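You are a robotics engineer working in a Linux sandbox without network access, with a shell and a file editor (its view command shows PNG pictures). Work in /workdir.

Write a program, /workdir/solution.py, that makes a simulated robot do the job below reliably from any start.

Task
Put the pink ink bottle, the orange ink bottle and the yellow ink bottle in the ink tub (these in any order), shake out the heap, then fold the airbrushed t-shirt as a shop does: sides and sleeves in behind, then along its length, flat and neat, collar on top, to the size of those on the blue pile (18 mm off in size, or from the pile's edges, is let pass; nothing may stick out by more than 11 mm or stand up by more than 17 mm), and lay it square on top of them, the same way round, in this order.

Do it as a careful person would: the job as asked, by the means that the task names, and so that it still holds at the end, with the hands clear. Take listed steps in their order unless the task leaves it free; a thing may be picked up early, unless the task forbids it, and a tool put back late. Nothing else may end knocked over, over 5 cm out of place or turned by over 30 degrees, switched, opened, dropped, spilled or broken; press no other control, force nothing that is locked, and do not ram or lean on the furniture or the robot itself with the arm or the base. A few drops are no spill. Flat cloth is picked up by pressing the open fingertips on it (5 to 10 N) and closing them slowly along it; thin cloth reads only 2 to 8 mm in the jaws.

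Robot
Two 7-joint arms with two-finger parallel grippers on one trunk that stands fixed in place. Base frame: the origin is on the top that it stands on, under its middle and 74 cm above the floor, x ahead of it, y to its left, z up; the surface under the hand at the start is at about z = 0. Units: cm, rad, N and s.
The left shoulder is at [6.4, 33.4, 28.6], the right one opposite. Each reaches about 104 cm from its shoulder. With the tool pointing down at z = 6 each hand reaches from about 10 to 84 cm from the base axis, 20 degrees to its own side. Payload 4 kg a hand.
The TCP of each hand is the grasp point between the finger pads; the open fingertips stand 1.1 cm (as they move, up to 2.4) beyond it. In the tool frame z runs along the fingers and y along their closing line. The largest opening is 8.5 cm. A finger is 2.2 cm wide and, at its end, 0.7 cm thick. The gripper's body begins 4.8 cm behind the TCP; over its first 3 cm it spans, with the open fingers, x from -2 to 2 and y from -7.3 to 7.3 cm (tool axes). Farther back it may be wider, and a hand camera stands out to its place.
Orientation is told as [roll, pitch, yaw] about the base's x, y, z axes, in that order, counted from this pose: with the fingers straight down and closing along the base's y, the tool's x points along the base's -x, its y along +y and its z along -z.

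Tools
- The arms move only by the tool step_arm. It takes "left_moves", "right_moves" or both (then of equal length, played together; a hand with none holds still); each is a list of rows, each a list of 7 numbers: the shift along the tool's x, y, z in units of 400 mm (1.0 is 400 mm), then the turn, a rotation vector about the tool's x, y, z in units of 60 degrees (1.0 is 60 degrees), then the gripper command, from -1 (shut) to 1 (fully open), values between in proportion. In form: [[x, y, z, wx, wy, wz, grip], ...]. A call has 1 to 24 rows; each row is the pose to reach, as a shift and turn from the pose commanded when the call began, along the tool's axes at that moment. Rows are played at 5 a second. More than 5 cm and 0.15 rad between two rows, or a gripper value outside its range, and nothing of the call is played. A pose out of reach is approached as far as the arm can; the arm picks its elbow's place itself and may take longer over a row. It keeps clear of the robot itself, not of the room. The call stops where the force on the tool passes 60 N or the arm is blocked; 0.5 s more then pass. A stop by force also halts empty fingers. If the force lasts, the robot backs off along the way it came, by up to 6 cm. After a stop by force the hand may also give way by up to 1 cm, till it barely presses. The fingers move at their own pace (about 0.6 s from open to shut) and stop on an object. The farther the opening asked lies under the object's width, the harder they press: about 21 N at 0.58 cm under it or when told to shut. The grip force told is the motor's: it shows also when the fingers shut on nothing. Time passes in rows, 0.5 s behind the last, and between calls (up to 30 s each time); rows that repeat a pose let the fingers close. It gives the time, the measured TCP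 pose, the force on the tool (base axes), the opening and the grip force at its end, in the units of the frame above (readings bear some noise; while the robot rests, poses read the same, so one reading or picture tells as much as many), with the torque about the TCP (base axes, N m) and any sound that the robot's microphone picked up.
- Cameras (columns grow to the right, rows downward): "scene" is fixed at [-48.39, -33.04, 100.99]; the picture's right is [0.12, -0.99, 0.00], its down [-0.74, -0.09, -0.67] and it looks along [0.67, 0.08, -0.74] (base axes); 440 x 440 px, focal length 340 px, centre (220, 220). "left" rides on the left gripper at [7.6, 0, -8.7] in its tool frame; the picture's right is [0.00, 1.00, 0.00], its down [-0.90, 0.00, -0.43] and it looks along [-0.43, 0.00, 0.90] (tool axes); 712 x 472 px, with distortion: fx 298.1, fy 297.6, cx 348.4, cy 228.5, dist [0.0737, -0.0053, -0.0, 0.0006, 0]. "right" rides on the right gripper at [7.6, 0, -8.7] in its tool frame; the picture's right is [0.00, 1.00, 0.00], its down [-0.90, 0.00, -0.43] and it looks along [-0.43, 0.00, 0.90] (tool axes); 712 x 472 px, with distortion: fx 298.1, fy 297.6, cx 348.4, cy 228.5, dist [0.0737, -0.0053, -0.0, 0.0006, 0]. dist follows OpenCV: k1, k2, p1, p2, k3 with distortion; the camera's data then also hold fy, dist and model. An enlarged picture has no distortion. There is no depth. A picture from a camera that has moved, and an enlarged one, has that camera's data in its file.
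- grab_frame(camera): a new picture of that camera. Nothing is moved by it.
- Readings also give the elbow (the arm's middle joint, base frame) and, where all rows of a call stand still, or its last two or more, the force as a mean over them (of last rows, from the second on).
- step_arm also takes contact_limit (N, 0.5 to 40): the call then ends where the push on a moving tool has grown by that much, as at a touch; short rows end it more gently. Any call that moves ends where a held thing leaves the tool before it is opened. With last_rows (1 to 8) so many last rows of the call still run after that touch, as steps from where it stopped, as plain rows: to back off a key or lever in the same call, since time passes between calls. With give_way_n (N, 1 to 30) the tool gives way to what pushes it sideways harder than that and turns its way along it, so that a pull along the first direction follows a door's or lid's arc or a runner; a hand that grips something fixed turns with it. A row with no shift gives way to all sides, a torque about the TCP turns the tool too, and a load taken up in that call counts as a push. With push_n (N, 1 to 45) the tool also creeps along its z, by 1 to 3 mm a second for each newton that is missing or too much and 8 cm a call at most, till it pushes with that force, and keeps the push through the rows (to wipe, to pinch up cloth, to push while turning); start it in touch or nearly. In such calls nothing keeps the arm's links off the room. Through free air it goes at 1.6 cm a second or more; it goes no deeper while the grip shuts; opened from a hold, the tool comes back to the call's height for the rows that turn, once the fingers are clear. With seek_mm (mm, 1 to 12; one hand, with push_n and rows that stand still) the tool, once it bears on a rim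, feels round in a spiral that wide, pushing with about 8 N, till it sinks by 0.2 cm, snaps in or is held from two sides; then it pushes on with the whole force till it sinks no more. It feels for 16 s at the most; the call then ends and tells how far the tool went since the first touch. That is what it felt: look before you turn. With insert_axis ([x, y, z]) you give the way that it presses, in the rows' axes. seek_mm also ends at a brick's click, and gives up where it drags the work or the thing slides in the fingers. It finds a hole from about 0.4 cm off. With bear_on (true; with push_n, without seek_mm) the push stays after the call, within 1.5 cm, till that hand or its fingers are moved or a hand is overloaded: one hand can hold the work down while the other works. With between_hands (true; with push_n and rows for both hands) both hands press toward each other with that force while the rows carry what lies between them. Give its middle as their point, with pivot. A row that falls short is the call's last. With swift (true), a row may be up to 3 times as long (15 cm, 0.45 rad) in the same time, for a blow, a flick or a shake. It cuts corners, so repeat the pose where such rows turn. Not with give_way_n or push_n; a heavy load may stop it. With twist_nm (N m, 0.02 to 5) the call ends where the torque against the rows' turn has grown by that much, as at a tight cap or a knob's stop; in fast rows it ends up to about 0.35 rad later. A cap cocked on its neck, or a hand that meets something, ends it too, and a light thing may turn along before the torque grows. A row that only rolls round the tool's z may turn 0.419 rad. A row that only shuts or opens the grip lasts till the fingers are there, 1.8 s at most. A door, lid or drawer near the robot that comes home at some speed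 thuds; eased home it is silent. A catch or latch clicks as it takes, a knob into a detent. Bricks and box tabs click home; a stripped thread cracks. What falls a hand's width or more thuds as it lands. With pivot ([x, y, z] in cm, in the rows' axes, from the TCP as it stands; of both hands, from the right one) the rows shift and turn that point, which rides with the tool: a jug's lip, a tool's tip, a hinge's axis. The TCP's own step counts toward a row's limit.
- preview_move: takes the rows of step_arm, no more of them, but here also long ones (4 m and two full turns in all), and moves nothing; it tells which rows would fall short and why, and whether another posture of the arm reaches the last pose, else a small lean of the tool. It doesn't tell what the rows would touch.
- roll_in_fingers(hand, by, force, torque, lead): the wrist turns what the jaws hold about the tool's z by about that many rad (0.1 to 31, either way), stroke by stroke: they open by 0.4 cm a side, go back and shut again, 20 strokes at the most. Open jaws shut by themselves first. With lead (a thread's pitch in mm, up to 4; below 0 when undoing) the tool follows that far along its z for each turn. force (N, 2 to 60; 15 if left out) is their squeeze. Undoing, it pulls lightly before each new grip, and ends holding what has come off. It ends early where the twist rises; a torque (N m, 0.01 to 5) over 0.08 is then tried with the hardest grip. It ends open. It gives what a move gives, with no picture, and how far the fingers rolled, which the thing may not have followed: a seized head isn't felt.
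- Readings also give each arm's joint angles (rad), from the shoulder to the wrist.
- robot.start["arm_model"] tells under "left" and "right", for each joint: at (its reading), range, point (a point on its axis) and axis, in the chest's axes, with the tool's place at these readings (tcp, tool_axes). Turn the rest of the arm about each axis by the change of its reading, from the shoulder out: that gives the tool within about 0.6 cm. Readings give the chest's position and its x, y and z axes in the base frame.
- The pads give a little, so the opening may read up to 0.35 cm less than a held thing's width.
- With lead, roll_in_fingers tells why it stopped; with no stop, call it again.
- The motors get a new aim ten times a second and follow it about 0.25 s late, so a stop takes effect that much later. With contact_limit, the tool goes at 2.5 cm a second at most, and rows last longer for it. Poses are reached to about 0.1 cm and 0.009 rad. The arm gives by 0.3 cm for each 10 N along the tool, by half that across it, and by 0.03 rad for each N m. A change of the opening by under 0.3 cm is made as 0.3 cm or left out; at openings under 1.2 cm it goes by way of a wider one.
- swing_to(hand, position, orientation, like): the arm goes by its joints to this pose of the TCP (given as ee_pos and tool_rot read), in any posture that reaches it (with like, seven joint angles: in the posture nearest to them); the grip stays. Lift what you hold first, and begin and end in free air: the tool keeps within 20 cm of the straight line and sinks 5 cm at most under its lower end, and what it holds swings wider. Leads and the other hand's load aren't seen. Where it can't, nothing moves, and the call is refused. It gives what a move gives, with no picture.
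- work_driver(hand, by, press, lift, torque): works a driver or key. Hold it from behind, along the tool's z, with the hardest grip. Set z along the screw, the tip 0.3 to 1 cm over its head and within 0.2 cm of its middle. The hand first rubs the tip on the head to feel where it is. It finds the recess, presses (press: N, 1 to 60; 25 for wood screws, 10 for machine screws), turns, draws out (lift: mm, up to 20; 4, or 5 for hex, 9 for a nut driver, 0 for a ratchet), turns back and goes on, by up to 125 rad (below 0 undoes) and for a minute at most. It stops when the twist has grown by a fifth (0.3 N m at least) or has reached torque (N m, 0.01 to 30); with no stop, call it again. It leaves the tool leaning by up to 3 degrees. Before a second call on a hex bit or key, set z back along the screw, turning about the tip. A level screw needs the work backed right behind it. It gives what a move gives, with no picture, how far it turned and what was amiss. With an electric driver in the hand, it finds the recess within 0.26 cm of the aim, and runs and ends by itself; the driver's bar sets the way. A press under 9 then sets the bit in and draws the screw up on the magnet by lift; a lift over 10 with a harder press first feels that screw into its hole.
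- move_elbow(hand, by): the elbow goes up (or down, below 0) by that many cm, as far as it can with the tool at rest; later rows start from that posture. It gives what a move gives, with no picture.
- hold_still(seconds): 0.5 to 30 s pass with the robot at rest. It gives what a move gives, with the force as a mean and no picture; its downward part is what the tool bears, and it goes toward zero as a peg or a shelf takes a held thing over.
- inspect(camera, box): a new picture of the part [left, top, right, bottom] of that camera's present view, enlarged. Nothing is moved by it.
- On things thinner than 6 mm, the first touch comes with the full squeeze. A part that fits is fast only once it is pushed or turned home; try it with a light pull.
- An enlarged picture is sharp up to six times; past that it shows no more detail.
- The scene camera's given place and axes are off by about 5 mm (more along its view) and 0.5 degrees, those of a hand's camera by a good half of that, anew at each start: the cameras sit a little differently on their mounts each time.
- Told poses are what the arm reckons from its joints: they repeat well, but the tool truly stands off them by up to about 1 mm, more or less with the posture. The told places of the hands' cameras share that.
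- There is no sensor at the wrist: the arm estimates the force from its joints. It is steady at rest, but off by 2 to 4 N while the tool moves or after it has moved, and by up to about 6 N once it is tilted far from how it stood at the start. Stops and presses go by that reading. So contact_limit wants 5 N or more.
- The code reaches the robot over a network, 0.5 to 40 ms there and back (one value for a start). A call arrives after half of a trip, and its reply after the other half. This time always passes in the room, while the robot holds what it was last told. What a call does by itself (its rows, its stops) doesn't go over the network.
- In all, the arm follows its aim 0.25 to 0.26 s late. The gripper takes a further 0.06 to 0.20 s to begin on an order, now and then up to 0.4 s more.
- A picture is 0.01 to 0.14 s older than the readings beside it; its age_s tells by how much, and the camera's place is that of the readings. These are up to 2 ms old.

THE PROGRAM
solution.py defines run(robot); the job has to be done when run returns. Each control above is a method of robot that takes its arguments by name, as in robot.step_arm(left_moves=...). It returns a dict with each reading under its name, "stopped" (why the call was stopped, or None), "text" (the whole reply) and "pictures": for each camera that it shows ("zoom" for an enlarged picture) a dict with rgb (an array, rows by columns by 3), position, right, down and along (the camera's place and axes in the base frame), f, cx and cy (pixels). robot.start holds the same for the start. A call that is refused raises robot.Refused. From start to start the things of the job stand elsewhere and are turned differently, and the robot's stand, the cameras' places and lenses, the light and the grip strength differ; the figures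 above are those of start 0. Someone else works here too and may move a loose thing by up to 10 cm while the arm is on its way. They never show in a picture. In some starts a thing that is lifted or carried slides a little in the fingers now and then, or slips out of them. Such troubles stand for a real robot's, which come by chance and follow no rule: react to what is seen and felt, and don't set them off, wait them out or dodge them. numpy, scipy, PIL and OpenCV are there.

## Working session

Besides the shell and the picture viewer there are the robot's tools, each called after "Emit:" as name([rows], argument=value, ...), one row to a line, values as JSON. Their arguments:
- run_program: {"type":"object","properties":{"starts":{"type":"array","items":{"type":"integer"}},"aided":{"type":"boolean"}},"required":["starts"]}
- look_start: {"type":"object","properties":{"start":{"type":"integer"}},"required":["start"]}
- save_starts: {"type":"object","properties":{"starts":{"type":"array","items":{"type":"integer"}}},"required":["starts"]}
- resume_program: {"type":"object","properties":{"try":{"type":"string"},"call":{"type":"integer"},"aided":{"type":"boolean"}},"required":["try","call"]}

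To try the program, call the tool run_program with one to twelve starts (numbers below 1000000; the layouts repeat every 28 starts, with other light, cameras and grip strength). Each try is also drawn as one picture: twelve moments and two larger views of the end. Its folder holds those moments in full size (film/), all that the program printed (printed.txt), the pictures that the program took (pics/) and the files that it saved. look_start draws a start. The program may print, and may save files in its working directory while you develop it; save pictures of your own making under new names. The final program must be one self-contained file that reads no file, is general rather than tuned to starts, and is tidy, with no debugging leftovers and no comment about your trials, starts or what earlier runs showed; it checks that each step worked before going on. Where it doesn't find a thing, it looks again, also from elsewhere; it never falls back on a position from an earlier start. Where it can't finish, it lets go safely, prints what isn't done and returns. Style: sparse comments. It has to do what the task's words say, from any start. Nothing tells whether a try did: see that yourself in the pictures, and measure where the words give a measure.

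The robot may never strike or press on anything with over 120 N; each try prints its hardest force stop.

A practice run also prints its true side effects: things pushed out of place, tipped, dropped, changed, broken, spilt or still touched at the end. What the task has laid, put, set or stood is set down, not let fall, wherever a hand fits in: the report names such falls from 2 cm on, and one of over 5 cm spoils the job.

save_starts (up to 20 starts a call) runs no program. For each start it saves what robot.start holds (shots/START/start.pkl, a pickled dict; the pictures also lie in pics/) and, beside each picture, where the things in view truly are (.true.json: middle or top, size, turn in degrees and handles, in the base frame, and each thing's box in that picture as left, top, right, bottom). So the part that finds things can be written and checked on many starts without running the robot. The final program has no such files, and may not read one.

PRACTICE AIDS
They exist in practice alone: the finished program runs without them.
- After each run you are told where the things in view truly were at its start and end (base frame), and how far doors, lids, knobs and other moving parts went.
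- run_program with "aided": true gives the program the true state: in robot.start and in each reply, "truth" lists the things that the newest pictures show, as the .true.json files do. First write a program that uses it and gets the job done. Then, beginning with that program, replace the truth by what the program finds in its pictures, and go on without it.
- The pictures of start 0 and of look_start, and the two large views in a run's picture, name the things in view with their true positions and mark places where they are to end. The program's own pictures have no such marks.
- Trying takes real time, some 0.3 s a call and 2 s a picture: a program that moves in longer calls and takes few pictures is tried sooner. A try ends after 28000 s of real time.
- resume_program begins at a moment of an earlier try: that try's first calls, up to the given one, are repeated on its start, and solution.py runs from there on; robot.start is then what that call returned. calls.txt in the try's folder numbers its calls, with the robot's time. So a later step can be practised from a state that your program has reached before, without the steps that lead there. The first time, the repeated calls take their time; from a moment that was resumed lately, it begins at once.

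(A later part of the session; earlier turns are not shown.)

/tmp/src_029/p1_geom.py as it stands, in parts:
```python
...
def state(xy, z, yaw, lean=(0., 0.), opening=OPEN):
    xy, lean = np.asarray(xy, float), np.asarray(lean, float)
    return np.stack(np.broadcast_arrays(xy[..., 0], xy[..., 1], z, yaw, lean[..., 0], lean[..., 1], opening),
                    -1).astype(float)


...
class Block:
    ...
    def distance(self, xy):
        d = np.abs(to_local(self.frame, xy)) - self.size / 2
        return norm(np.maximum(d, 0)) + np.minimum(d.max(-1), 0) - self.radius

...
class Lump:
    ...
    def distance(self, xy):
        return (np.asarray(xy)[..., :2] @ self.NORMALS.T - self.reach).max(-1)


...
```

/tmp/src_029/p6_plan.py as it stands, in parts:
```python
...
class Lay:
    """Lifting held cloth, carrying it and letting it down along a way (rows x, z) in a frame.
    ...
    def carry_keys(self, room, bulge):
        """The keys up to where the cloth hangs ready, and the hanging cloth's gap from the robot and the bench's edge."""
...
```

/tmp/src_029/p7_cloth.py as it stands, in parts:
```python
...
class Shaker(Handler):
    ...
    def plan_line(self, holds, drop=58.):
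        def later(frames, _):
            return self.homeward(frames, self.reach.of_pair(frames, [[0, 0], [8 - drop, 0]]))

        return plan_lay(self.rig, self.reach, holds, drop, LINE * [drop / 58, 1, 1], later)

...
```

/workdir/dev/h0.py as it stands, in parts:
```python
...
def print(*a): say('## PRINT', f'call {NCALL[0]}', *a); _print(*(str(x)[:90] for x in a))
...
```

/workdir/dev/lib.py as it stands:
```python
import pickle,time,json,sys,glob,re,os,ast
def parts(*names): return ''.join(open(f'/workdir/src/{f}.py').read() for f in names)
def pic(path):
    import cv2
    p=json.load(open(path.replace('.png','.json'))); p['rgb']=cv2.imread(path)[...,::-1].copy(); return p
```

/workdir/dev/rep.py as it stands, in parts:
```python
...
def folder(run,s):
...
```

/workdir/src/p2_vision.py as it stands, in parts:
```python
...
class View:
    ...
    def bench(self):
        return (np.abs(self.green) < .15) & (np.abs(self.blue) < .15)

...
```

View /workdir/runs/029_start41/film.png

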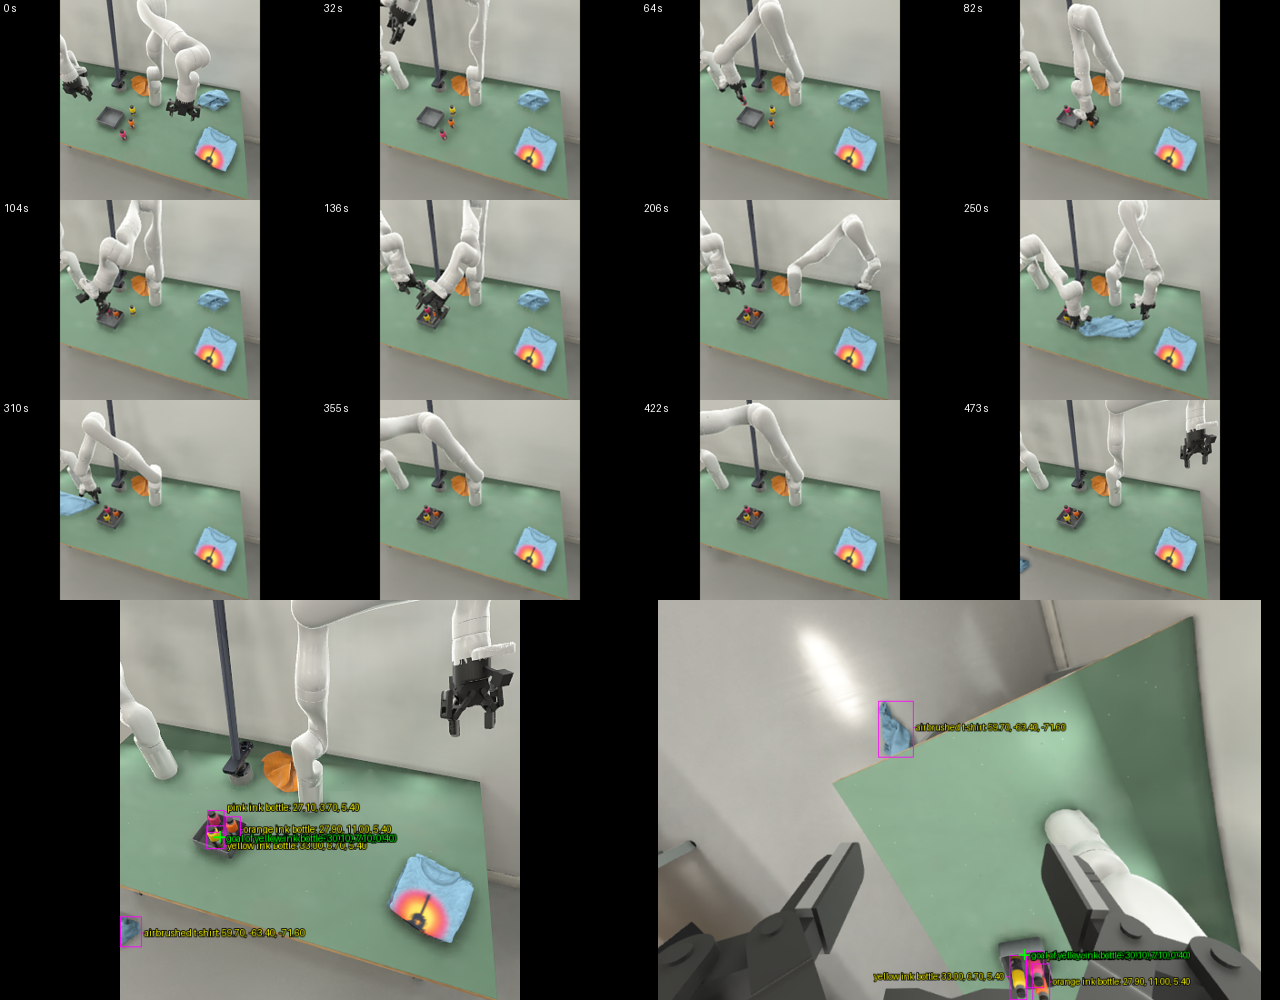

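```bash
cd /workdir/runs; grep -H "left the tool" 02[3-9]*/log.txt | grep -v "PRINT\|Slipped" | cut -c1-300; echo; grep -H "contact_limit': 5}" 02[3-9]*/log.txt | grep -c STOP;  grep -H "contact_limit': 5}" 02[3-9]*/log.txt | wc -l; grep -H "contact_limit': 5}" 029*/log.txt | cut -c1-260 | head -70
```

```text
028_start13/log.txt:[63 t=134.6 R=185] step 8  |l [46.6, 18.65, 16.7] F[1.0, -1.1, -1.4] w0.0 e[38, 17, 51] STOP stopped in row 7 (left hand): the held thing left the tool; the commanded pose is now the measured one
028_start17/log.txt:[62 t=148.5 R=222] step 6  |r [14.92, -29.65, 17.3] F[-1.9, 1.6, -2.3] w0.0 e[15, -26, 69] STOP stopped in row 6 (right hand): the held thing left the tool; the commanded pose is now the measured one
028_start2/log.txt:[93 t=224.1 R=303] step 14  |r [26.77, 3.32, 19.89] F[0.5, 1.7, 0.8] w0.0 e[20, -14, 63] STOP stopped in row 9 (right hand): the held thing left the tool; the commanded pose is now the measured one
028_start26/log.txt:[64 t=151.1 R=198] step 8  |r [43.89, 24.07, 11.44] F[-3.4, -3.7, 2.9] w0.0 e[41, -12, 40] STOP stopped in row 6 (right hand): the held thing left the tool; the commanded pose is now the measured one
028_start26/log.txt:[109 t=251.0 R=316] step 15  |r [36.52, 32.73, 20.04] F[-2.3, 1.1, -1.2] w0.0 e[14, -6, 60] STOP stopped in row 15 (right hand): the held thing left the tool; the commanded pose is now the measured one
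029_start38/log.txt:[381 t=977.2 R=5204] step 15 {'contact_limit': 5} |l [53.13, -7.35, 54.54] F[0.5, -1.7, 0.6] w0.0 e[19, 24, 68] |r [53.43, -59.46, 54.39] F[1.3, -0.3, 0.6] w0.4 e[23, -42, 66] STOP stopped in row 12 (left hand): the held thing left the tool; the commanded pose is now the measured
029_start41/log.txt:[149 t=409.7 R=2334] step 14 {'contact_limit': 5} |l [59.15, -4.49, 46.37] F[0.2, -0.8, 1.5] w0.0 e[20, 25, 67] |r [59.5, -59.59, 46.29] F[0.4, 0.5, -1.3] w0.31 e[25, -42, 65] STOP stopped in row 14 (left hand): the held thing left the tool; the commanded pose is now the measured
029_start45/log.txt:[316 t=871.5 R=4660] step 4  |r [23.15, -73.41, 4.72] F[-0.3, -1.6, -0.3] w8.52 e[37, -43, 56] STOP stopped in row 2 (right hand): the held thing left the tool; the commanded pose is now the measured one
029_start52/log.txt:[534 t=1175.0 R=6448] step 22  |l [57.16, 19.04, 50.06] F[-0.2, 2.7, 0.8] w0.0 e[16, 31, 69] STOP stopped in row 12 (left hand): the held thing left the tool; the commanded pose is now the measured one
029_start52/log.txt:[576 t=1253.4 R=6862] step 13 {'contact_limit': 5} |l [64.18, 42.99, 53.7] F[0.8, 1.6, -0.5] w0.49 e[24, 35, 66] |r [59.21, -8.88, 53.93] F[1.3, -0.4, 1.6] w0.0 e[17, -30, 69] STOP stopped in row 10 (right hand): the held thing left the tool; the commanded pose is now the measure

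27
47
029_start28/log.txt:[90 t=258.8 R=1073] step 15 {'contact_limit': 5} |l [50.78, 71.58, 53.7] F[2.1, -4.8, -0.6] w0.36 e[25, 41, 65] |r [58.23, 23.52, 54.06] F[-0.4, 3.6, 1.2] w0.44 e[29, -21, 62] STOP stopped in row 10 (left hand): the force on the tool change
029_start28/log.txt:[109 t=315.2 R=1413] step 3 {'contact_limit': 5} |l [14.44, 55.6, 57.5] F[0.5, -3.6, -0.9] w0.4 e[0, 24, 69] |r [15.36, 14.07, 57.5] F[1.1, 0.7, 0.7] w0.44 e[10, -27, 70] 
029_start29/log.txt:[118 t=322.7 R=1810] step 17 {'contact_limit': 5} |l [63.61, 55.93, 48.64] F[-0.9, -2.4, -1.4] w0.75 e[22, 43, 66] |r [64.24, 14.5, 48.45] F[0.6, 0.9, 0.9] w0.37 e[21, -21, 66] STOP stopped in row 12 (right hand): the force on the tool chan
029_start29/log.txt:[138 t=376.0 R=2212] step 17 {'contact_limit': 5} |l [67.58, 38.96, 54.39] F[-0.2, -0.6, -1.5] w0.48 e[22, 34, 68] |r [61.84, 6.99, 54.58] F[-0.5, 0.0, 1.0] w0.24 e[18, -27, 68] STOP stopped in row 14 (right hand): the force on the tool cha
029_start29/log.txt:[155 t=419.8 R=2523] step 16 {'contact_limit': 5} |l [62.99, 56.18, 48.36] F[0.2, -1.2, -2.8] w0.41 e[22, 43, 66] |r [65.27, 17.87, 48.57] F[1.2, 0.6, -0.4] w0.41 e[21, -16, 64] STOP stopped in row 5 (left hand): the force on the tool chang
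029_start29/log.txt:[187 t=506.3 R=3028] step 12 {'contact_limit': 5} |l [63.94, 52.3, 40.49] F[0.2, -1.9, -3.4] w0.51 e[20, 44, 67] |r [56.31, 4.12, 40.41] F[-2.0, 1.2, 1.8] w0.31 e[28, -24, 64] STOP stopped in row 7 (left hand): the force on the tool changed
029_start29/log.txt:[217 t=595.6 R=3621] step 10 {'contact_limit': 5} |l [17.14, 57.6, 53.94] F[-0.9, -2.6, -1.1] w0.44 e[-2, 26, 69] |r [17.28, 5.13, 53.81] F[-1.1, 0.9, 0.3] w0.51 e[7, -31, 71] STOP stopped in row 9 (left hand): the force on the tool changed
029_start29/log.txt:[250 t=695.2 R=4157] step 18 {'contact_limit': 5} |l [63.6, 57.89, 48.49] F[-0.4, -2.3, -1.4] w0.54 e[23, 46, 65] |r [64.85, 15.83, 48.45] F[1.6, 0.9, 1.8] w0.27 e[22, -20, 65] STOP stopped in row 7 (left hand): the force on the tool change
029_start29/log.txt:[269 t=749.6 R=4401] step 3 {'contact_limit': 5} |l [37.44, 58.57, 49.51] F[1.6, -2.2, -2.0] w0.37 e[11, 36, 70] |r [63.74, 40.88, 49.6] F[-1.6, -1.4, 1.5] w0.37 e[28, -9, 56] 
029_start29/log.txt:[286 t=805.0 R=4644] step 7 {'contact_limit': 5} |l [18.28, 52.45, 49.99] F[-2.3, -3.1, 0.4] w0.44 e[-4, 30, 69] |r [17.61, 13.62, 49.9] F[-1.5, 2.9, 1.5] w0.44 e[10, -25, 70] STOP stopped in row 5 (right hand): the force on the tool change
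029_start29/log.txt:[304 t=865.9 R=5041] step 6 {'contact_limit': 5} |l [62.37, 53.33, 44.16] F[0.4, -1.7, -1.6] w0.41 e[25, 42, 65] |r [61.9, 13.43, 44.25] F[-0.6, 1.2, 1.2] w0.37 e[24, -17, 63] STOP stopped in row 6 (right hand): the force on the tool change
029_start29/log.txt:[351 t=995.5 R=5793] step 14 {'contact_limit': 5} |l [19.53, 59.12, 46.41] F[-0.6, -1.2, -2.9] w0.65 e[5, 32, 71] |r [19.35, 11.36, 46.21] F[-0.5, 0.4, 3.9] w0.48 e[8, -27, 70] STOP stopped in row 8 (left hand): the force on the tool change
029_start30/log.txt:[120 t=306.7 R=1334] step 5 {'contact_limit': 5} |l [55.67, 60.53, 45.96] F[1.3, -2.3, -0.5] w0.49 e[23, 39, 67] |r [59.93, 5.87, 46.0] F[-0.1, 0.9, 1.9] w0.49 e[21, -23, 67] 
029_start30/log.txt:[135 t=346.7 R=1666] step 2 {'contact_limit': 5} |l [30.38, 39.98, 49.49] F[-1.5, -2.8, 0.2] w0.35 e[-2, 30, 70] |r [8.76, 16.31, 49.52] F[3.0, 0.2, 0.8] w0.35 e[7, -23, 69] 
029_start30/log.txt:[155 t=399.1 R=2023] step 4 {'contact_limit': 5} |l [30.43, 39.57, 55.22] F[-2.8, -4.1, 0.6] w0.43 e[-5, 35, 69] |r [8.71, 16.34, 55.25] F[1.3, 1.2, 0.6] w0.35 e[7, -26, 70] 
029_start30/log.txt:[195 t=511.0 R=2762] step 6 {'contact_limit': 5} |l [61.67, 12.37, 57.52] F[-0.4, -2.1, 0.0] w0.35 e[20, 28, 68] |r [33.2, -17.77, 57.56] F[2.0, -1.4, 0.9] w0.35 e[3, -37, 70] 
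029_start31/log.txt:[113 t=318.6 R=1627] step 8 {'contact_limit': 5} |l [57.32, -6.51, 53.84] F[-1.1, 1.9, 2.0] w0.29 e[22, 23, 66] |r [57.46, -61.29, 53.96] F[-0.6, 1.7, 0.9] w0.51 e[22, -40, 67] 
029_start31/log.txt:[128 t=366.9 R=1982] step 4 {'contact_limit': 5} |l [58.9, -11.42, 57.43] F[0.3, 0.0, 0.2] w0.32 e[22, 21, 66] |r [58.79, -52.57, 57.47] F[-1.0, 2.0, 1.1] w0.29 e[16, -36, 69] 
029_start32/log.txt:[91 t=256.6 R=1039] step 12 {'contact_limit': 5} |l [61.64, 59.21, 47.47] F[1.0, -2.0, -3.0] w0.73 e[23, 38, 66] |r [61.98, 8.72, 47.44] F[-1.8, 2.9, 0.6] w0.33 e[27, -24, 64] STOP stopped in row 9 (right hand): the force on the tool change
029_start32/log.txt:[109 t=300.1 R=1370] step 17 {'contact_limit': 5} |l [65.62, 55.41, 54.35] F[0.6, -2.2, -1.8] w0.23 e[23, 39, 67] |r [65.71, 15.91, 54.41] F[-2.2, 0.6, 1.6] w0.43 e[25, -19, 64] STOP stopped in row 8 (left hand): the force on the tool chang
029_start32/log.txt:[125 t=351.9 R=1722] step 8 {'contact_limit': 5} |l [17.72, 60.52, 44.1] F[-0.8, -1.4, -1.7] w0.53 e[-4, 30, 69] |r [17.46, 19.07, 44.1] F[-0.5, 1.6, 0.7] w0.33 e[8, -20, 69] 
029_start35/log.txt:[109 t=264.9 R=1100] step 13 {'contact_limit': 5} |l [76.49, 36.52, 46.1] F[-1.2, -5.8, 1.1] w0.35 e[29, 34, 64] |r [54.09, -13.27, 46.09] F[3.1, 5.2, -0.1] w0.68 e[17, -29, 69] 
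029_start35/log.txt:[132 t=313.4 R=1468] step 16 {'contact_limit': 5} |l [60.07, 42.35, 54.02] F[2.8, -4.0, 0.6] w0.35 e[19, 34, 69] |r [78.19, 15.72, 54.25] F[-4.9, 4.4, 0.6] w0.32 e[29, -19, 61] STOP stopped in row 7 (right hand): the force on the tool chang
029_start38/log.txt:[107 t=284.0 R=1436] step 6 {'contact_limit': 5} |l [46.31, 76.41, 53.96] F[0.5, -2.5, -1.0] w0.21 e[18, 47, 66] |r [55.23, 22.49, 53.74] F[1.5, 1.9, 1.3] w0.36 e[19, -18, 66] 
029_start38/log.txt:[122 t=322.7 R=1711] step 4 {'contact_limit': 5} |l [58.6, -10.93, 49.52] F[0.5, -5.8, -0.4] w0.4 e[29, 24, 63] |r [59.94, -51.98, 49.55] F[0.3, 3.4, 0.1] w0.21 e[26, -36, 65] 
029_start38/log.txt:[346 t=882.5 R=4589] step 11 {'contact_limit': 5} |l [57.07, -9.04, 53.81] F[1.7, -3.7, 0.5] w0.44 e[18, 25, 68] |r [57.49, -61.54, 53.94] F[-0.1, 3.2, 1.6] w0.44 e[21, -42, 67] STOP stopped in row 11 (left hand): the force on the tool chan
029_start38/log.txt:[363 t=930.2 R=4816] step 16 {'contact_limit': 5} |l [54.49, -24.49, 48.39] F[1.2, -3.4, -0.1] w0.32 e[22, 16, 63] |r [47.51, -65.82, 48.59] F[2.0, 3.3, -0.1] w0.44 e[20, -48, 65] STOP stopped in row 11 (left hand): the force on the tool ch
029_start38/log.txt:[381 t=977.2 R=5204] step 15 {'contact_limit': 5} |l [53.13, -7.35, 54.54] F[0.5, -1.7, 0.6] w0.0 e[19, 24, 68] |r [53.43, -59.46, 54.39] F[1.3, -0.3, 0.6] w0.4 e[23, -42, 66] STOP stopped in row 12 (left hand): the held thing left the tool
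029_start38/log.txt:[414 t=1065.3 R=5761] step 13 {'contact_limit': 5} |l [57.1, -9.79, 53.83] F[1.8, -3.1, -0.3] w0.68 e[18, 23, 68] |r [57.42, -60.59, 53.92] F[1.9, 2.3, 0.2] w0.36 e[22, -40, 67] STOP stopped in row 11 (right hand): the force on the tool cha
029_start38/log.txt:[431 t=1118.8 R=6015] step 13 {'contact_limit': 5} |l [58.48, -14.2, 57.56] F[2.0, -3.1, 0.2] w0.61 e[18, 21, 67] |r [59.05, -47.79, 57.6] F[-0.2, 2.7, 0.9] w0.36 e[21, -38, 68] STOP stopped in row 7 (left hand): the force on the tool chang
029_start38/log.txt:[449 t=1170.5 R=6221] step 17 {'contact_limit': 5} |l [55.24, -22.16, 48.43] F[0.0, -2.8, 0.7] w0.29 e[21, 17, 64] |r [46.65, -64.15, 48.53] F[1.5, 2.6, 0.5] w0.29 e[18, -47, 66] STOP stopped in row 9 (right hand): the force on the tool cha
029_start38/log.txt:[466 t=1224.9 R=6450] step 14 {'contact_limit': 5} |l [52.88, -14.22, 48.52] F[1.0, -4.5, -0.6] w0.36 e[20, 21, 66] |r [54.19, -52.85, 48.4] F[0.8, 2.8, 0.8] w0.55 e[23, -40, 66] STOP stopped in row 13 (left hand): the force on the tool cha
029_start38/log.txt:[484 t=1275.0 R=6666] step 7 {'contact_limit': 5} |l [59.39, -15.45, 40.41] F[1.6, -3.4, -0.4] w0.68 e[26, 20, 63] |r [50.78, -69.46, 40.56] F[1.1, 1.9, 1.7] w0.25 e[23, -47, 64] 
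029_start41/log.txt:[97 t=270.9 R=1297] step 14 {'contact_limit': 5} |l [59.02, -7.3, 53.57] F[-1.4, -0.7, 0.9] w0.43 e[24, 29, 67] |r [59.28, -56.17, 53.63] F[0.7, 2.8, -0.3] w0.74 e[22, -39, 67] STOP stopped in row 9 (left hand): the force on the tool change
029_start41/log.txt:[115 t=317.9 R=1645] step 17 {'contact_limit': 5} |l [53.08, -15.3, 54.42] F[-0.4, -0.6, 0.8] w0.2 e[18, 22, 67] |r [53.7, -55.81, 54.3] F[0.2, -0.1, -0.6] w0.27 e[22, -40, 67] STOP stopped in row 9 (left hand): the force on the tool change
029_start41/log.txt:[149 t=409.7 R=2334] step 14 {'contact_limit': 5} |l [59.15, -4.49, 46.37] F[0.2, -0.8, 1.5] w0.0 e[20, 25, 67] |r [59.5, -59.59, 46.29] F[0.4, 0.5, -1.3] w0.31 e[25, -42, 65] STOP stopped in row 14 (left hand): the held thing left the tool
029_start45/log.txt:[120 t=336.2 R=1665] step 6 {'contact_limit': 5} |l [50.42, 62.97, 53.9] F[-0.7, -3.1, 1.8] w0.53 e[22, 41, 66] |r [59.17, 8.81, 53.81] F[0.4, 3.9, 0.3] w0.53 e[20, -23, 67] 
029_start45/log.txt:[156 t=450.1 R=2382] step 3 {'contact_limit': 5} |l [28.57, 50.14, 49.57] F[1.1, 0.1, 0.3] w0.19 e[0, 30, 70] |r [59.58, 43.99, 49.51] F[-1.2, 1.5, 2.2] w0.31 e[26, -8, 56] 
029_start45/log.txt:[172 t=512.1 R=2700] step 7 {'contact_limit': 5} |l [61.0, 49.5, 51.34] F[0.2, -0.1, 0.0] w0.36 e[20, 39, 68] |r [60.73, 8.21, 51.26] F[0.7, 1.9, 2.0] w0.24 e[20, -24, 67] 
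029_start48/log.txt:[95 t=269.8 R=1405] step 16 {'contact_limit': 5} |l [52.93, -7.53, 54.34] F[-2.0, -3.1, -0.5] w0.35 e[26, 29, 66] |r [53.8, -59.07, 54.43] F[1.5, 2.6, -2.0] w0.43 e[24, -42, 66] STOP stopped in row 15 (right hand): the force on the tool cha
029_start48/log.txt:[113 t=316.6 R=1816] step 3 {'contact_limit': 5} |l [45.94, -1.16, 58.21] F[-5.0, 0.7, -1.2] w0.27 e[12, 30, 70] |r [17.17, -3.57, 58.25] F[2.4, -1.9, -0.5] w0.31 e[-7, -35, 69] 
029_start52/log.txt:[161 t=338.1 R=1536] step 10 {'contact_limit': 5} |l [64.24, 43.52, 46.01] F[-0.7, -2.2, 0.7] w0.46 e[26, 37, 65] |r [59.8, -9.28, 46.19] F[1.2, 2.6, -0.4] w0.46 e[24, -26, 66] STOP stopped in row 10 (left hand): the force on the tool chang
029_start52/log.txt:[198 t=414.5 R=2015] step 17 {'contact_limit': 5} |l [73.3, 35.04, 54.31] F[-2.3, -1.5, 0.2] w0.3 e[29, 38, 63] |r [54.32, -9.23, 54.03] F[1.8, 3.5, -0.1] w0.49 e[16, -27, 69] STOP stopped in row 15 (left hand): the force on the tool change
029_start52/log.txt:[253 t=542.8 R=2842] step 2 {'contact_limit': 5} |l [68.06, -1.16, 44.27] F[-1.7, 0.5, 0.1] w0.3 e[29, 27, 64] |r [35.28, -26.63, 44.03] F[2.3, 1.9, -0.2] w0.3 e[5, -34, 71] 
029_start52/log.txt:[344 t=731.0 R=4123] step 9 {'contact_limit': 5} |l [65.65, 45.86, 46.12] F[-1.5, -3.1, 0.2] w0.34 e[28, 39, 64] |r [61.17, -8.67, 46.14] F[0.9, 4.2, 0.0] w0.72 e[20, -26, 67] 
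029_start52/log.txt:[366 t=782.2 R=4403] step 3 {'contact_limit': 5} |l [68.56, 33.48, 58.78] F[-1.7, 0.7, 0.0] w0.49 e[19, 33, 69] |r [59.58, -2.37, 58.7] F[1.6, -1.4, -1.2] w0.3 e[16, -27, 69] 
029_start52/log.txt:[576 t=1253.4 R=6862] step 13 {'contact_limit': 5} |l [64.18, 42.99, 53.7] F[0.8, 1.6, -0.5] w0.49 e[24, 35, 66] |r [59.21, -8.88, 53.93] F[1.3, -0.4, 1.6] w0.0 e[17, -30, 69] STOP stopped in row 10 (right hand): the held thing left the too
```

```bash
cd /workdir/dev; cat off.py; cat > t_z.py <<'E'
import sys; sys.path.insert(0,'/workdir/dev')
from rep import *
rig,f=folder('029',41)
rig.aim['right']=state([59.5,-59.6],46.3,-1.43,[.25,-.15],0.); rig.aim['left']=state([59,-4.5],46.3,-1.6,[.2,-.1])
print(rig.room.bench.distance(rig.aim['right']))
W=Lay.work_out
def w(s,*a):
    r=W(s,*a); print(s.frame,r,[round(s.carry_keys(rig.room,b)[1],1) for b in (0,16,32,-16)]); return r
Lay.work_out=w
try:
    lay=f.plan_line([(0.,{'right':rig.aim['right']})]); print(lay.score)
except Failed as e: print(e)
E
python t_z.py; cd ../runs; sed -n '/\[381 /,/\[395 /p' 029_start38/log.txt | cut -c1-250;  sed -n '/\[534 /,/\[548 /p' 029_start52/log.txt | cut -c1-250; sed -n '/\[576 /,/\[585 /p' 029_start52/log.txt | cut -c1-250
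```

```text
"""offline loading of run 005 pictures, with approximate hiders"""
import sys; sys.path.insert(0,'/workdir/dev')
from lib import *
def hand_state(p):
    A=np.array([p[k] for k in ('right','down','along')]).T@CAMERA_AXES
    tcp=np.array(p['position'])-A@CAMERA_AT
    lean=unit(A[:2,2])*np.arccos(np.clip(-A[2,2],-1,1)); yaw=angle((rot(-lean[1],lean[0],0)@A)[:2,0])
    return state(tcp,tcp[2],yaw,lean)
def load(run,upto=1e9):
    out=[];S={};col={}
    for h in HANDS: S[h]=hand_state(pic(f'{run}/pics/000_{h}.png'))
    last=None
    calls=[0,0,0]+[int(l.split()[0]) for l in open(f'{run}/calls.txt') if 'grab' in l or 'inspect' in l]
    for n,f in zip(calls,sorted(glob.glob(f'{run}/pics/*.png'),key=lambda f:int(os.path.basename(f).split('_')[0]))):
        c=os.path.basename(f)[:-4].split('_')[1]
        if int(n)>upto: break
        p=pic(f)
        if c in HANDS: S[c]=hand_state(p)
        if c=='zoom': c=last
        else: last=c
        v=View(p,c if c in HANDS else None,col.get(c)); col[c]=v.bench_colour
        hid=[MAST,[[-2,0,6,8.5]]]
        for h in HANDS:
            b=np.column_stack([posture(h,S[h])[1],BALL_RADII]); hid+=[b[:5] if h==c else b,[[*SHOULDER[h][:2],z,5.8] for z in range(2,27,6)]]
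        v.hiders=np.concatenate(hid); v.n=int(n); v.name=os.path.basename(f)[:-4]; v.state=S.get(c); out.append(v)
    return out
def survey_views(run):
    log=open(f'{run}/log.txt').read(); n=int(re.findall(r'\[(\d+) t=',log[:log.index('BENCH')])[-1])
    return load(run,n)
def show(path,layers,cols,k=1):
    L=[np.repeat(l[...,None],3,-1) if l.ndim==2 else l for l in layers]; L=[np.clip(l,0,255).astype(np.uint8) for l in L]
    h=max(l.shape[0] for l in L); w=max(l.shape[1] for l in L); L=[np.pad(l,((0,h-l.shape[0]+2),(0,w-l.shape[1]+2),(0,0)),constant_values=90) for l in L]
    while len(L)%cols: L.append(0*L[0])
    im=np.vstack([np.hstack(L[i:i+cols]) for i in range(0,len(L),cols)])
    cv2.imwrite(path,cv2.resize(im[...,::-1],None,fx=k,fy=k,interpolation=cv2.INTER_AREA if k<1 else cv2.INTER_NEAREST))
S5=[0,1,8,17,5,4,3,20,13,2,24,14]
4.000000000000007
[19.5 -8.   2.1] -inf [np.float64(-1.0), np.float64(-3.9), np.float64(-9.9), np.float64(-1.0)]
[45.5 -0.   7.7] -inf [np.float64(-1.0), np.float64(-1.0), np.float64(-4.7), np.float64(-1.0)]
[ -0.5 -58.    3.7] -inf [np.float64(-1.0), np.float64(-5.3), np.float64(-12.2), np.float64(-1.0)]
[  5.5 -58.    3.8] -inf [np.float64(-1.0), np.float64(-5.4), np.float64(-12.4), np.float64(-1.0)]
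[ 11.5 -58.    4. ] -inf [np.float64(-1.0), np.float64(-5.0), np.float64(-11.9), np.float64(-1.0)]
[ 19.5 -58.    4.2] -inf [np.float64(-1.0), np.float64(-4.7), np.float64(-11.7), np.float64(-1.0)]
[ 21.5 -18.    2.1] -inf [np.float64(-1.0), np.float64(-1.9), np.float64(-7.9), np.float64(-1.0)]
[ 27.5 -18.    1.9] -inf [np.float64(-1.0), np.float64(-1.7), np.float64(-7.4), np.float64(-1.0)]
[ 41.5 -16.    1.6] -inf [np.float64(-1.0), np.float64(-1.6), np.float64(-7.0), np.float64(-1.0)]
[ 27.5 -12.    1.9] -inf [np.float64(-1.0), np.float64(-1.8), np.float64(-7.7), np.float64(-1.0)]
[ 33.5 -16.    1.7] -inf [np.float64(-1.0), np.float64(-1.6), np.float64(-6.9), np.float64(-1.0)]
[ 21.5 -12.    2.1] -inf [np.float64(-1.0), np.float64(-2.0), np.float64(-8.3), np.float64(-1.0)]
no place to lay the shirt
[381 t=977.2 R=5204] step 15 {'contact_limit': 5} |l [53.13, -7.35, 54.54] F[0.5, -1.7, 0.6] w0.0 e[19, 24, 68] |r [53.43, -59.46, 54.39] F[1.3, -0.3, 0.6] w0.4 e[23, -42, 66] STOP stopped in row 12 (left hand): the held thing left the tool; the comm
## PRINT call 381 Looking at the shirt again: stopped in row 12 (left hand): the held thing left the tool; the commanded pose is now the measured one
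[382 t=978.1 R=5211] step 2  |l [53.13, -7.36, 54.54] F[0.6, -1.7, 0.6] w0.0 e[19, 24, 68] 
[383 t=980.6 R=5228] step 5  |l [53.13, -7.36, 54.52] F[0.5, -1.7, 0.6] w8.51 e[19, 24, 68] 
[384 t=983.8 R=5247] step 2  |r [53.44, -59.44, 54.37] F[1.3, 0.0, 0.5] w0.4 e[23, -42, 66] 
[385 t=986.2 R=5263] step 9  |r [53.47, -59.45, 14.44] F[0.2, 0.2, 0.3] w0.4 e[25, -42, 65] 
[386 t=990.9 R=5309] step 22 {'contact_limit': 7} |r [53.52, -59.52, 5.49] F[-0.3, -0.1, 4.5] w0.4 e[30, -46, 61] STOP stopped in row 21 (right hand): the force on the tool changed by as much as was asked; the commanded pose now 
[387 t=994.3 R=5341] step 7  |r [53.38, -59.45, 15.29] F[1.0, 0.3, 0.2] w8.51 e[25, -42, 65] 
[388 t=997.3 R=5348] step 10  |r [39.93, -32.95, 49.86] F[1.2, 0.2, 0.8] w8.51 e[7, -33, 71] 
[389 t=997.3 R=5350] grab  {'camera': 'right'} 
[390 t=997.3 R=5351] grab  {'camera': 'scene'} 
[391 t=1001.5 R=5356] step 8  |r [41.51, -57.15, 25.89] F[0.0, 0.1, 0.9] w8.51 e[11, -38, 70] 
[392 t=1001.5 R=5357] grab  {'camera': 'right'} 
## LOOK 30 call 392 R=5358 area 261 score 23 print 0 frame [ 12.67 -61.3   -0.32] {'own_corners': [[55.6, -55.7, -11.0], [50.2, -66.1, 0.1], [49.0, -49.9, 0.1], [56.1, -61.0, 5.5]], 'neck': [58.2, -54.3, -0.2], 'lies_open': 0.14, 'top_z': 8.9, 'size'
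## R=5358 call 392 unplanned plan_first_fold (1, 0) the shirt is not open yet
## R=5358 call 392 unplanned plan_first_fold (-1, 0) the shirt is not open yet
[393 t=1005.9 R=5363] step 6  |r [44.72, -63.16, 11.11] F[0.5, -0.8, 1.7] w4.05 e[29, -45, 62] 
[394 t=1007.5 R=5366] swin  {'hand': 'right'} |r [44.76, -63.18, 11.22] F[-0.2, -0.6, 0.8] w4.05 e[26, -49, 62] 
[395 t=1007.5 R=5367] grab  {'camera': 'right'} 
[534 t=1175.0 R=6448] step 22  |l [57.16, 19.04, 50.06] F[-0.2, 2.7, 0.8] w0.0 e[16, 31, 69] STOP stopped in row 12 (left hand): the held thing left the tool; the commanded pose is now the measured one
## PRINT call 534 Looking at the shirt again: stopped in row 12 (left hand): the held thing left the tool; the commanded pose is now the measured one
[535 t=1175.9 R=6454] step 2  |l [57.16, 19.04, 50.05] F[-0.1, 2.2, 0.5] w0.0 e[16, 31, 69] 
[536 t=1178.4 R=6458] step 5  |l [57.16, 19.03, 50.04] F[-0.2, 2.0, 0.1] w8.51 e[16, 31, 69] 
[537 t=1180.7 R=6460] step 7  |l [48.91, 3.59, 38.02] F[0.1, 1.2, 0.7] w8.51 e[21, 23, 67] 
[538 t=1180.7 R=6462] grab  {'camera': 'left'} 
[539 t=1180.7 R=6462] grab  {'camera': 'scene'} 
## LOOK 23 call 539 R=6463 area 457 score 36 print 0 frame [68.19 19.29  4.07] {'own_corners': [[60.4, 25.0, 1.7], [57.5, 27.7, 4.3], [57.0, 24.4, 0.1], [44.5, -0.3, 0.4]], 'neck': [54.6, 8.5, 0.2], 'lies_open': 0.27, 'top_z': 9.9, 'size': None}
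## R=6463 call 539 unplanned plan_first_fold (1, -8) the shirt is not open yet
## R=6463 call 539 unplanned plan_first_fold (-1, -8) the shirt is not open yet
[540 t=1186.1 R=6471] step 12  |l [54.02, 27.76, 11.23] F[0.5, 0.7, 0.8] w3.99 e[29, 23, 62] 
[541 t=1187.9 R=6472] swin  {'hand': 'left'} |l [54.01, 27.79, 11.25] F[-0.3, 1.5, -1.1] w3.99 e[30, 30, 63] 
[542 t=1187.9 R=6474] grab  {'camera': 'left'} 
[543 t=1189.1 R=6480] step 3  |l [53.99, 27.7, 3.5] F[-1.0, 0.7, 2.3] w3.99 e[34, 29, 60] 
[544 t=1190.4 R=6491] step 4 {'push_n': 7} |l [54.05, 27.72, 3.06] F[-1.5, 0.4, 2.5] w4.03 e[34, 29, 59] 
[545 t=1193.4 R=6514] step 7  |l [54.06, 27.73, 2.9] F[-0.6, 0.5, 2.2] w0.23 e[35, 29, 59] 
[546 t=1194.1 R=6521] step 1  |l [54.0, 27.77, 4.29] F[0.5, 0.7, -1.3] w0.19 e[34, 29, 60] 
[547 t=1196.2 R=6535] step 7  |l [53.4, 28.02, 33.08] F[-0.8, 1.0, 0.0] w0.19 e[14, 33, 70] 
[548 t=1197.1 R=6540] step 2  |l [53.44, 27.95, 40.97] F[-0.5, 2.4, -0.2] w0.19 e[11, 33, 70] 
[576 t=1253.4 R=6862] step 13 {'contact_limit': 5} |l [64.18, 42.99, 53.7] F[0.8, 1.6, -0.5] w0.49 e[24, 35, 66] |r [59.21, -8.88, 53.93] F[1.3, -0.4, 1.6] w0.0 e[17, -30, 69] STOP stopped in row 10 (right hand): the held thing left the tool; the com
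## PRINT call 576 Looking at the shirt again: stopped in row 10 (right hand): the held thing left the tool; the commanded pose is now the measured one
[577 t=1255.1 R=6870] step 2  |r [59.25, -8.74, 53.96] F[1.9, -1.0, 1.3] w0.0 e[17, -30, 69] 
[578 t=1257.4 R=6878] step 5  |r [59.26, -8.73, 53.93] F[1.9, -1.0, 1.3] w8.47 e[17, -30, 69] 
[579 t=1262.1 R=6898] step 2  |l [64.2, 43.08, 53.66] F[0.5, 1.6, -1.2] w0.49 e[24, 35, 66] 
[580 t=1264.5 R=6915] step 9  |l [64.22, 43.1, 14.57] F[-2.1, 2.3, 0.3] w0.49 e[29, 36, 64] 
[581 t=1268.2 R=6948] step 22 {'contact_limit': 7} |l [64.27, 43.15, 7.97] F[-0.1, 1.8, 4.0] w0.49 e[32, 39, 61] STOP stopped in row 16 (left hand): the force on the tool changed by as much as was asked; the commanded pose now l
[582 t=1270.9 R=6968] step 6  |l [64.25, 43.12, 15.36] F[-0.2, 1.7, 0.4] w8.51 e[28, 37, 64] 
[583 t=1274.3 R=6975] step 12  |r [24.32, -4.3, 37.9] F[2.3, -1.2, 1.4] w8.47 e[-9, -34, 68] 
[584 t=1274.3 R=6976] grab  {'camera': 'right'} 
[585 t=1274.3 R=6977] grab  {'camera': 'scene'} 
```

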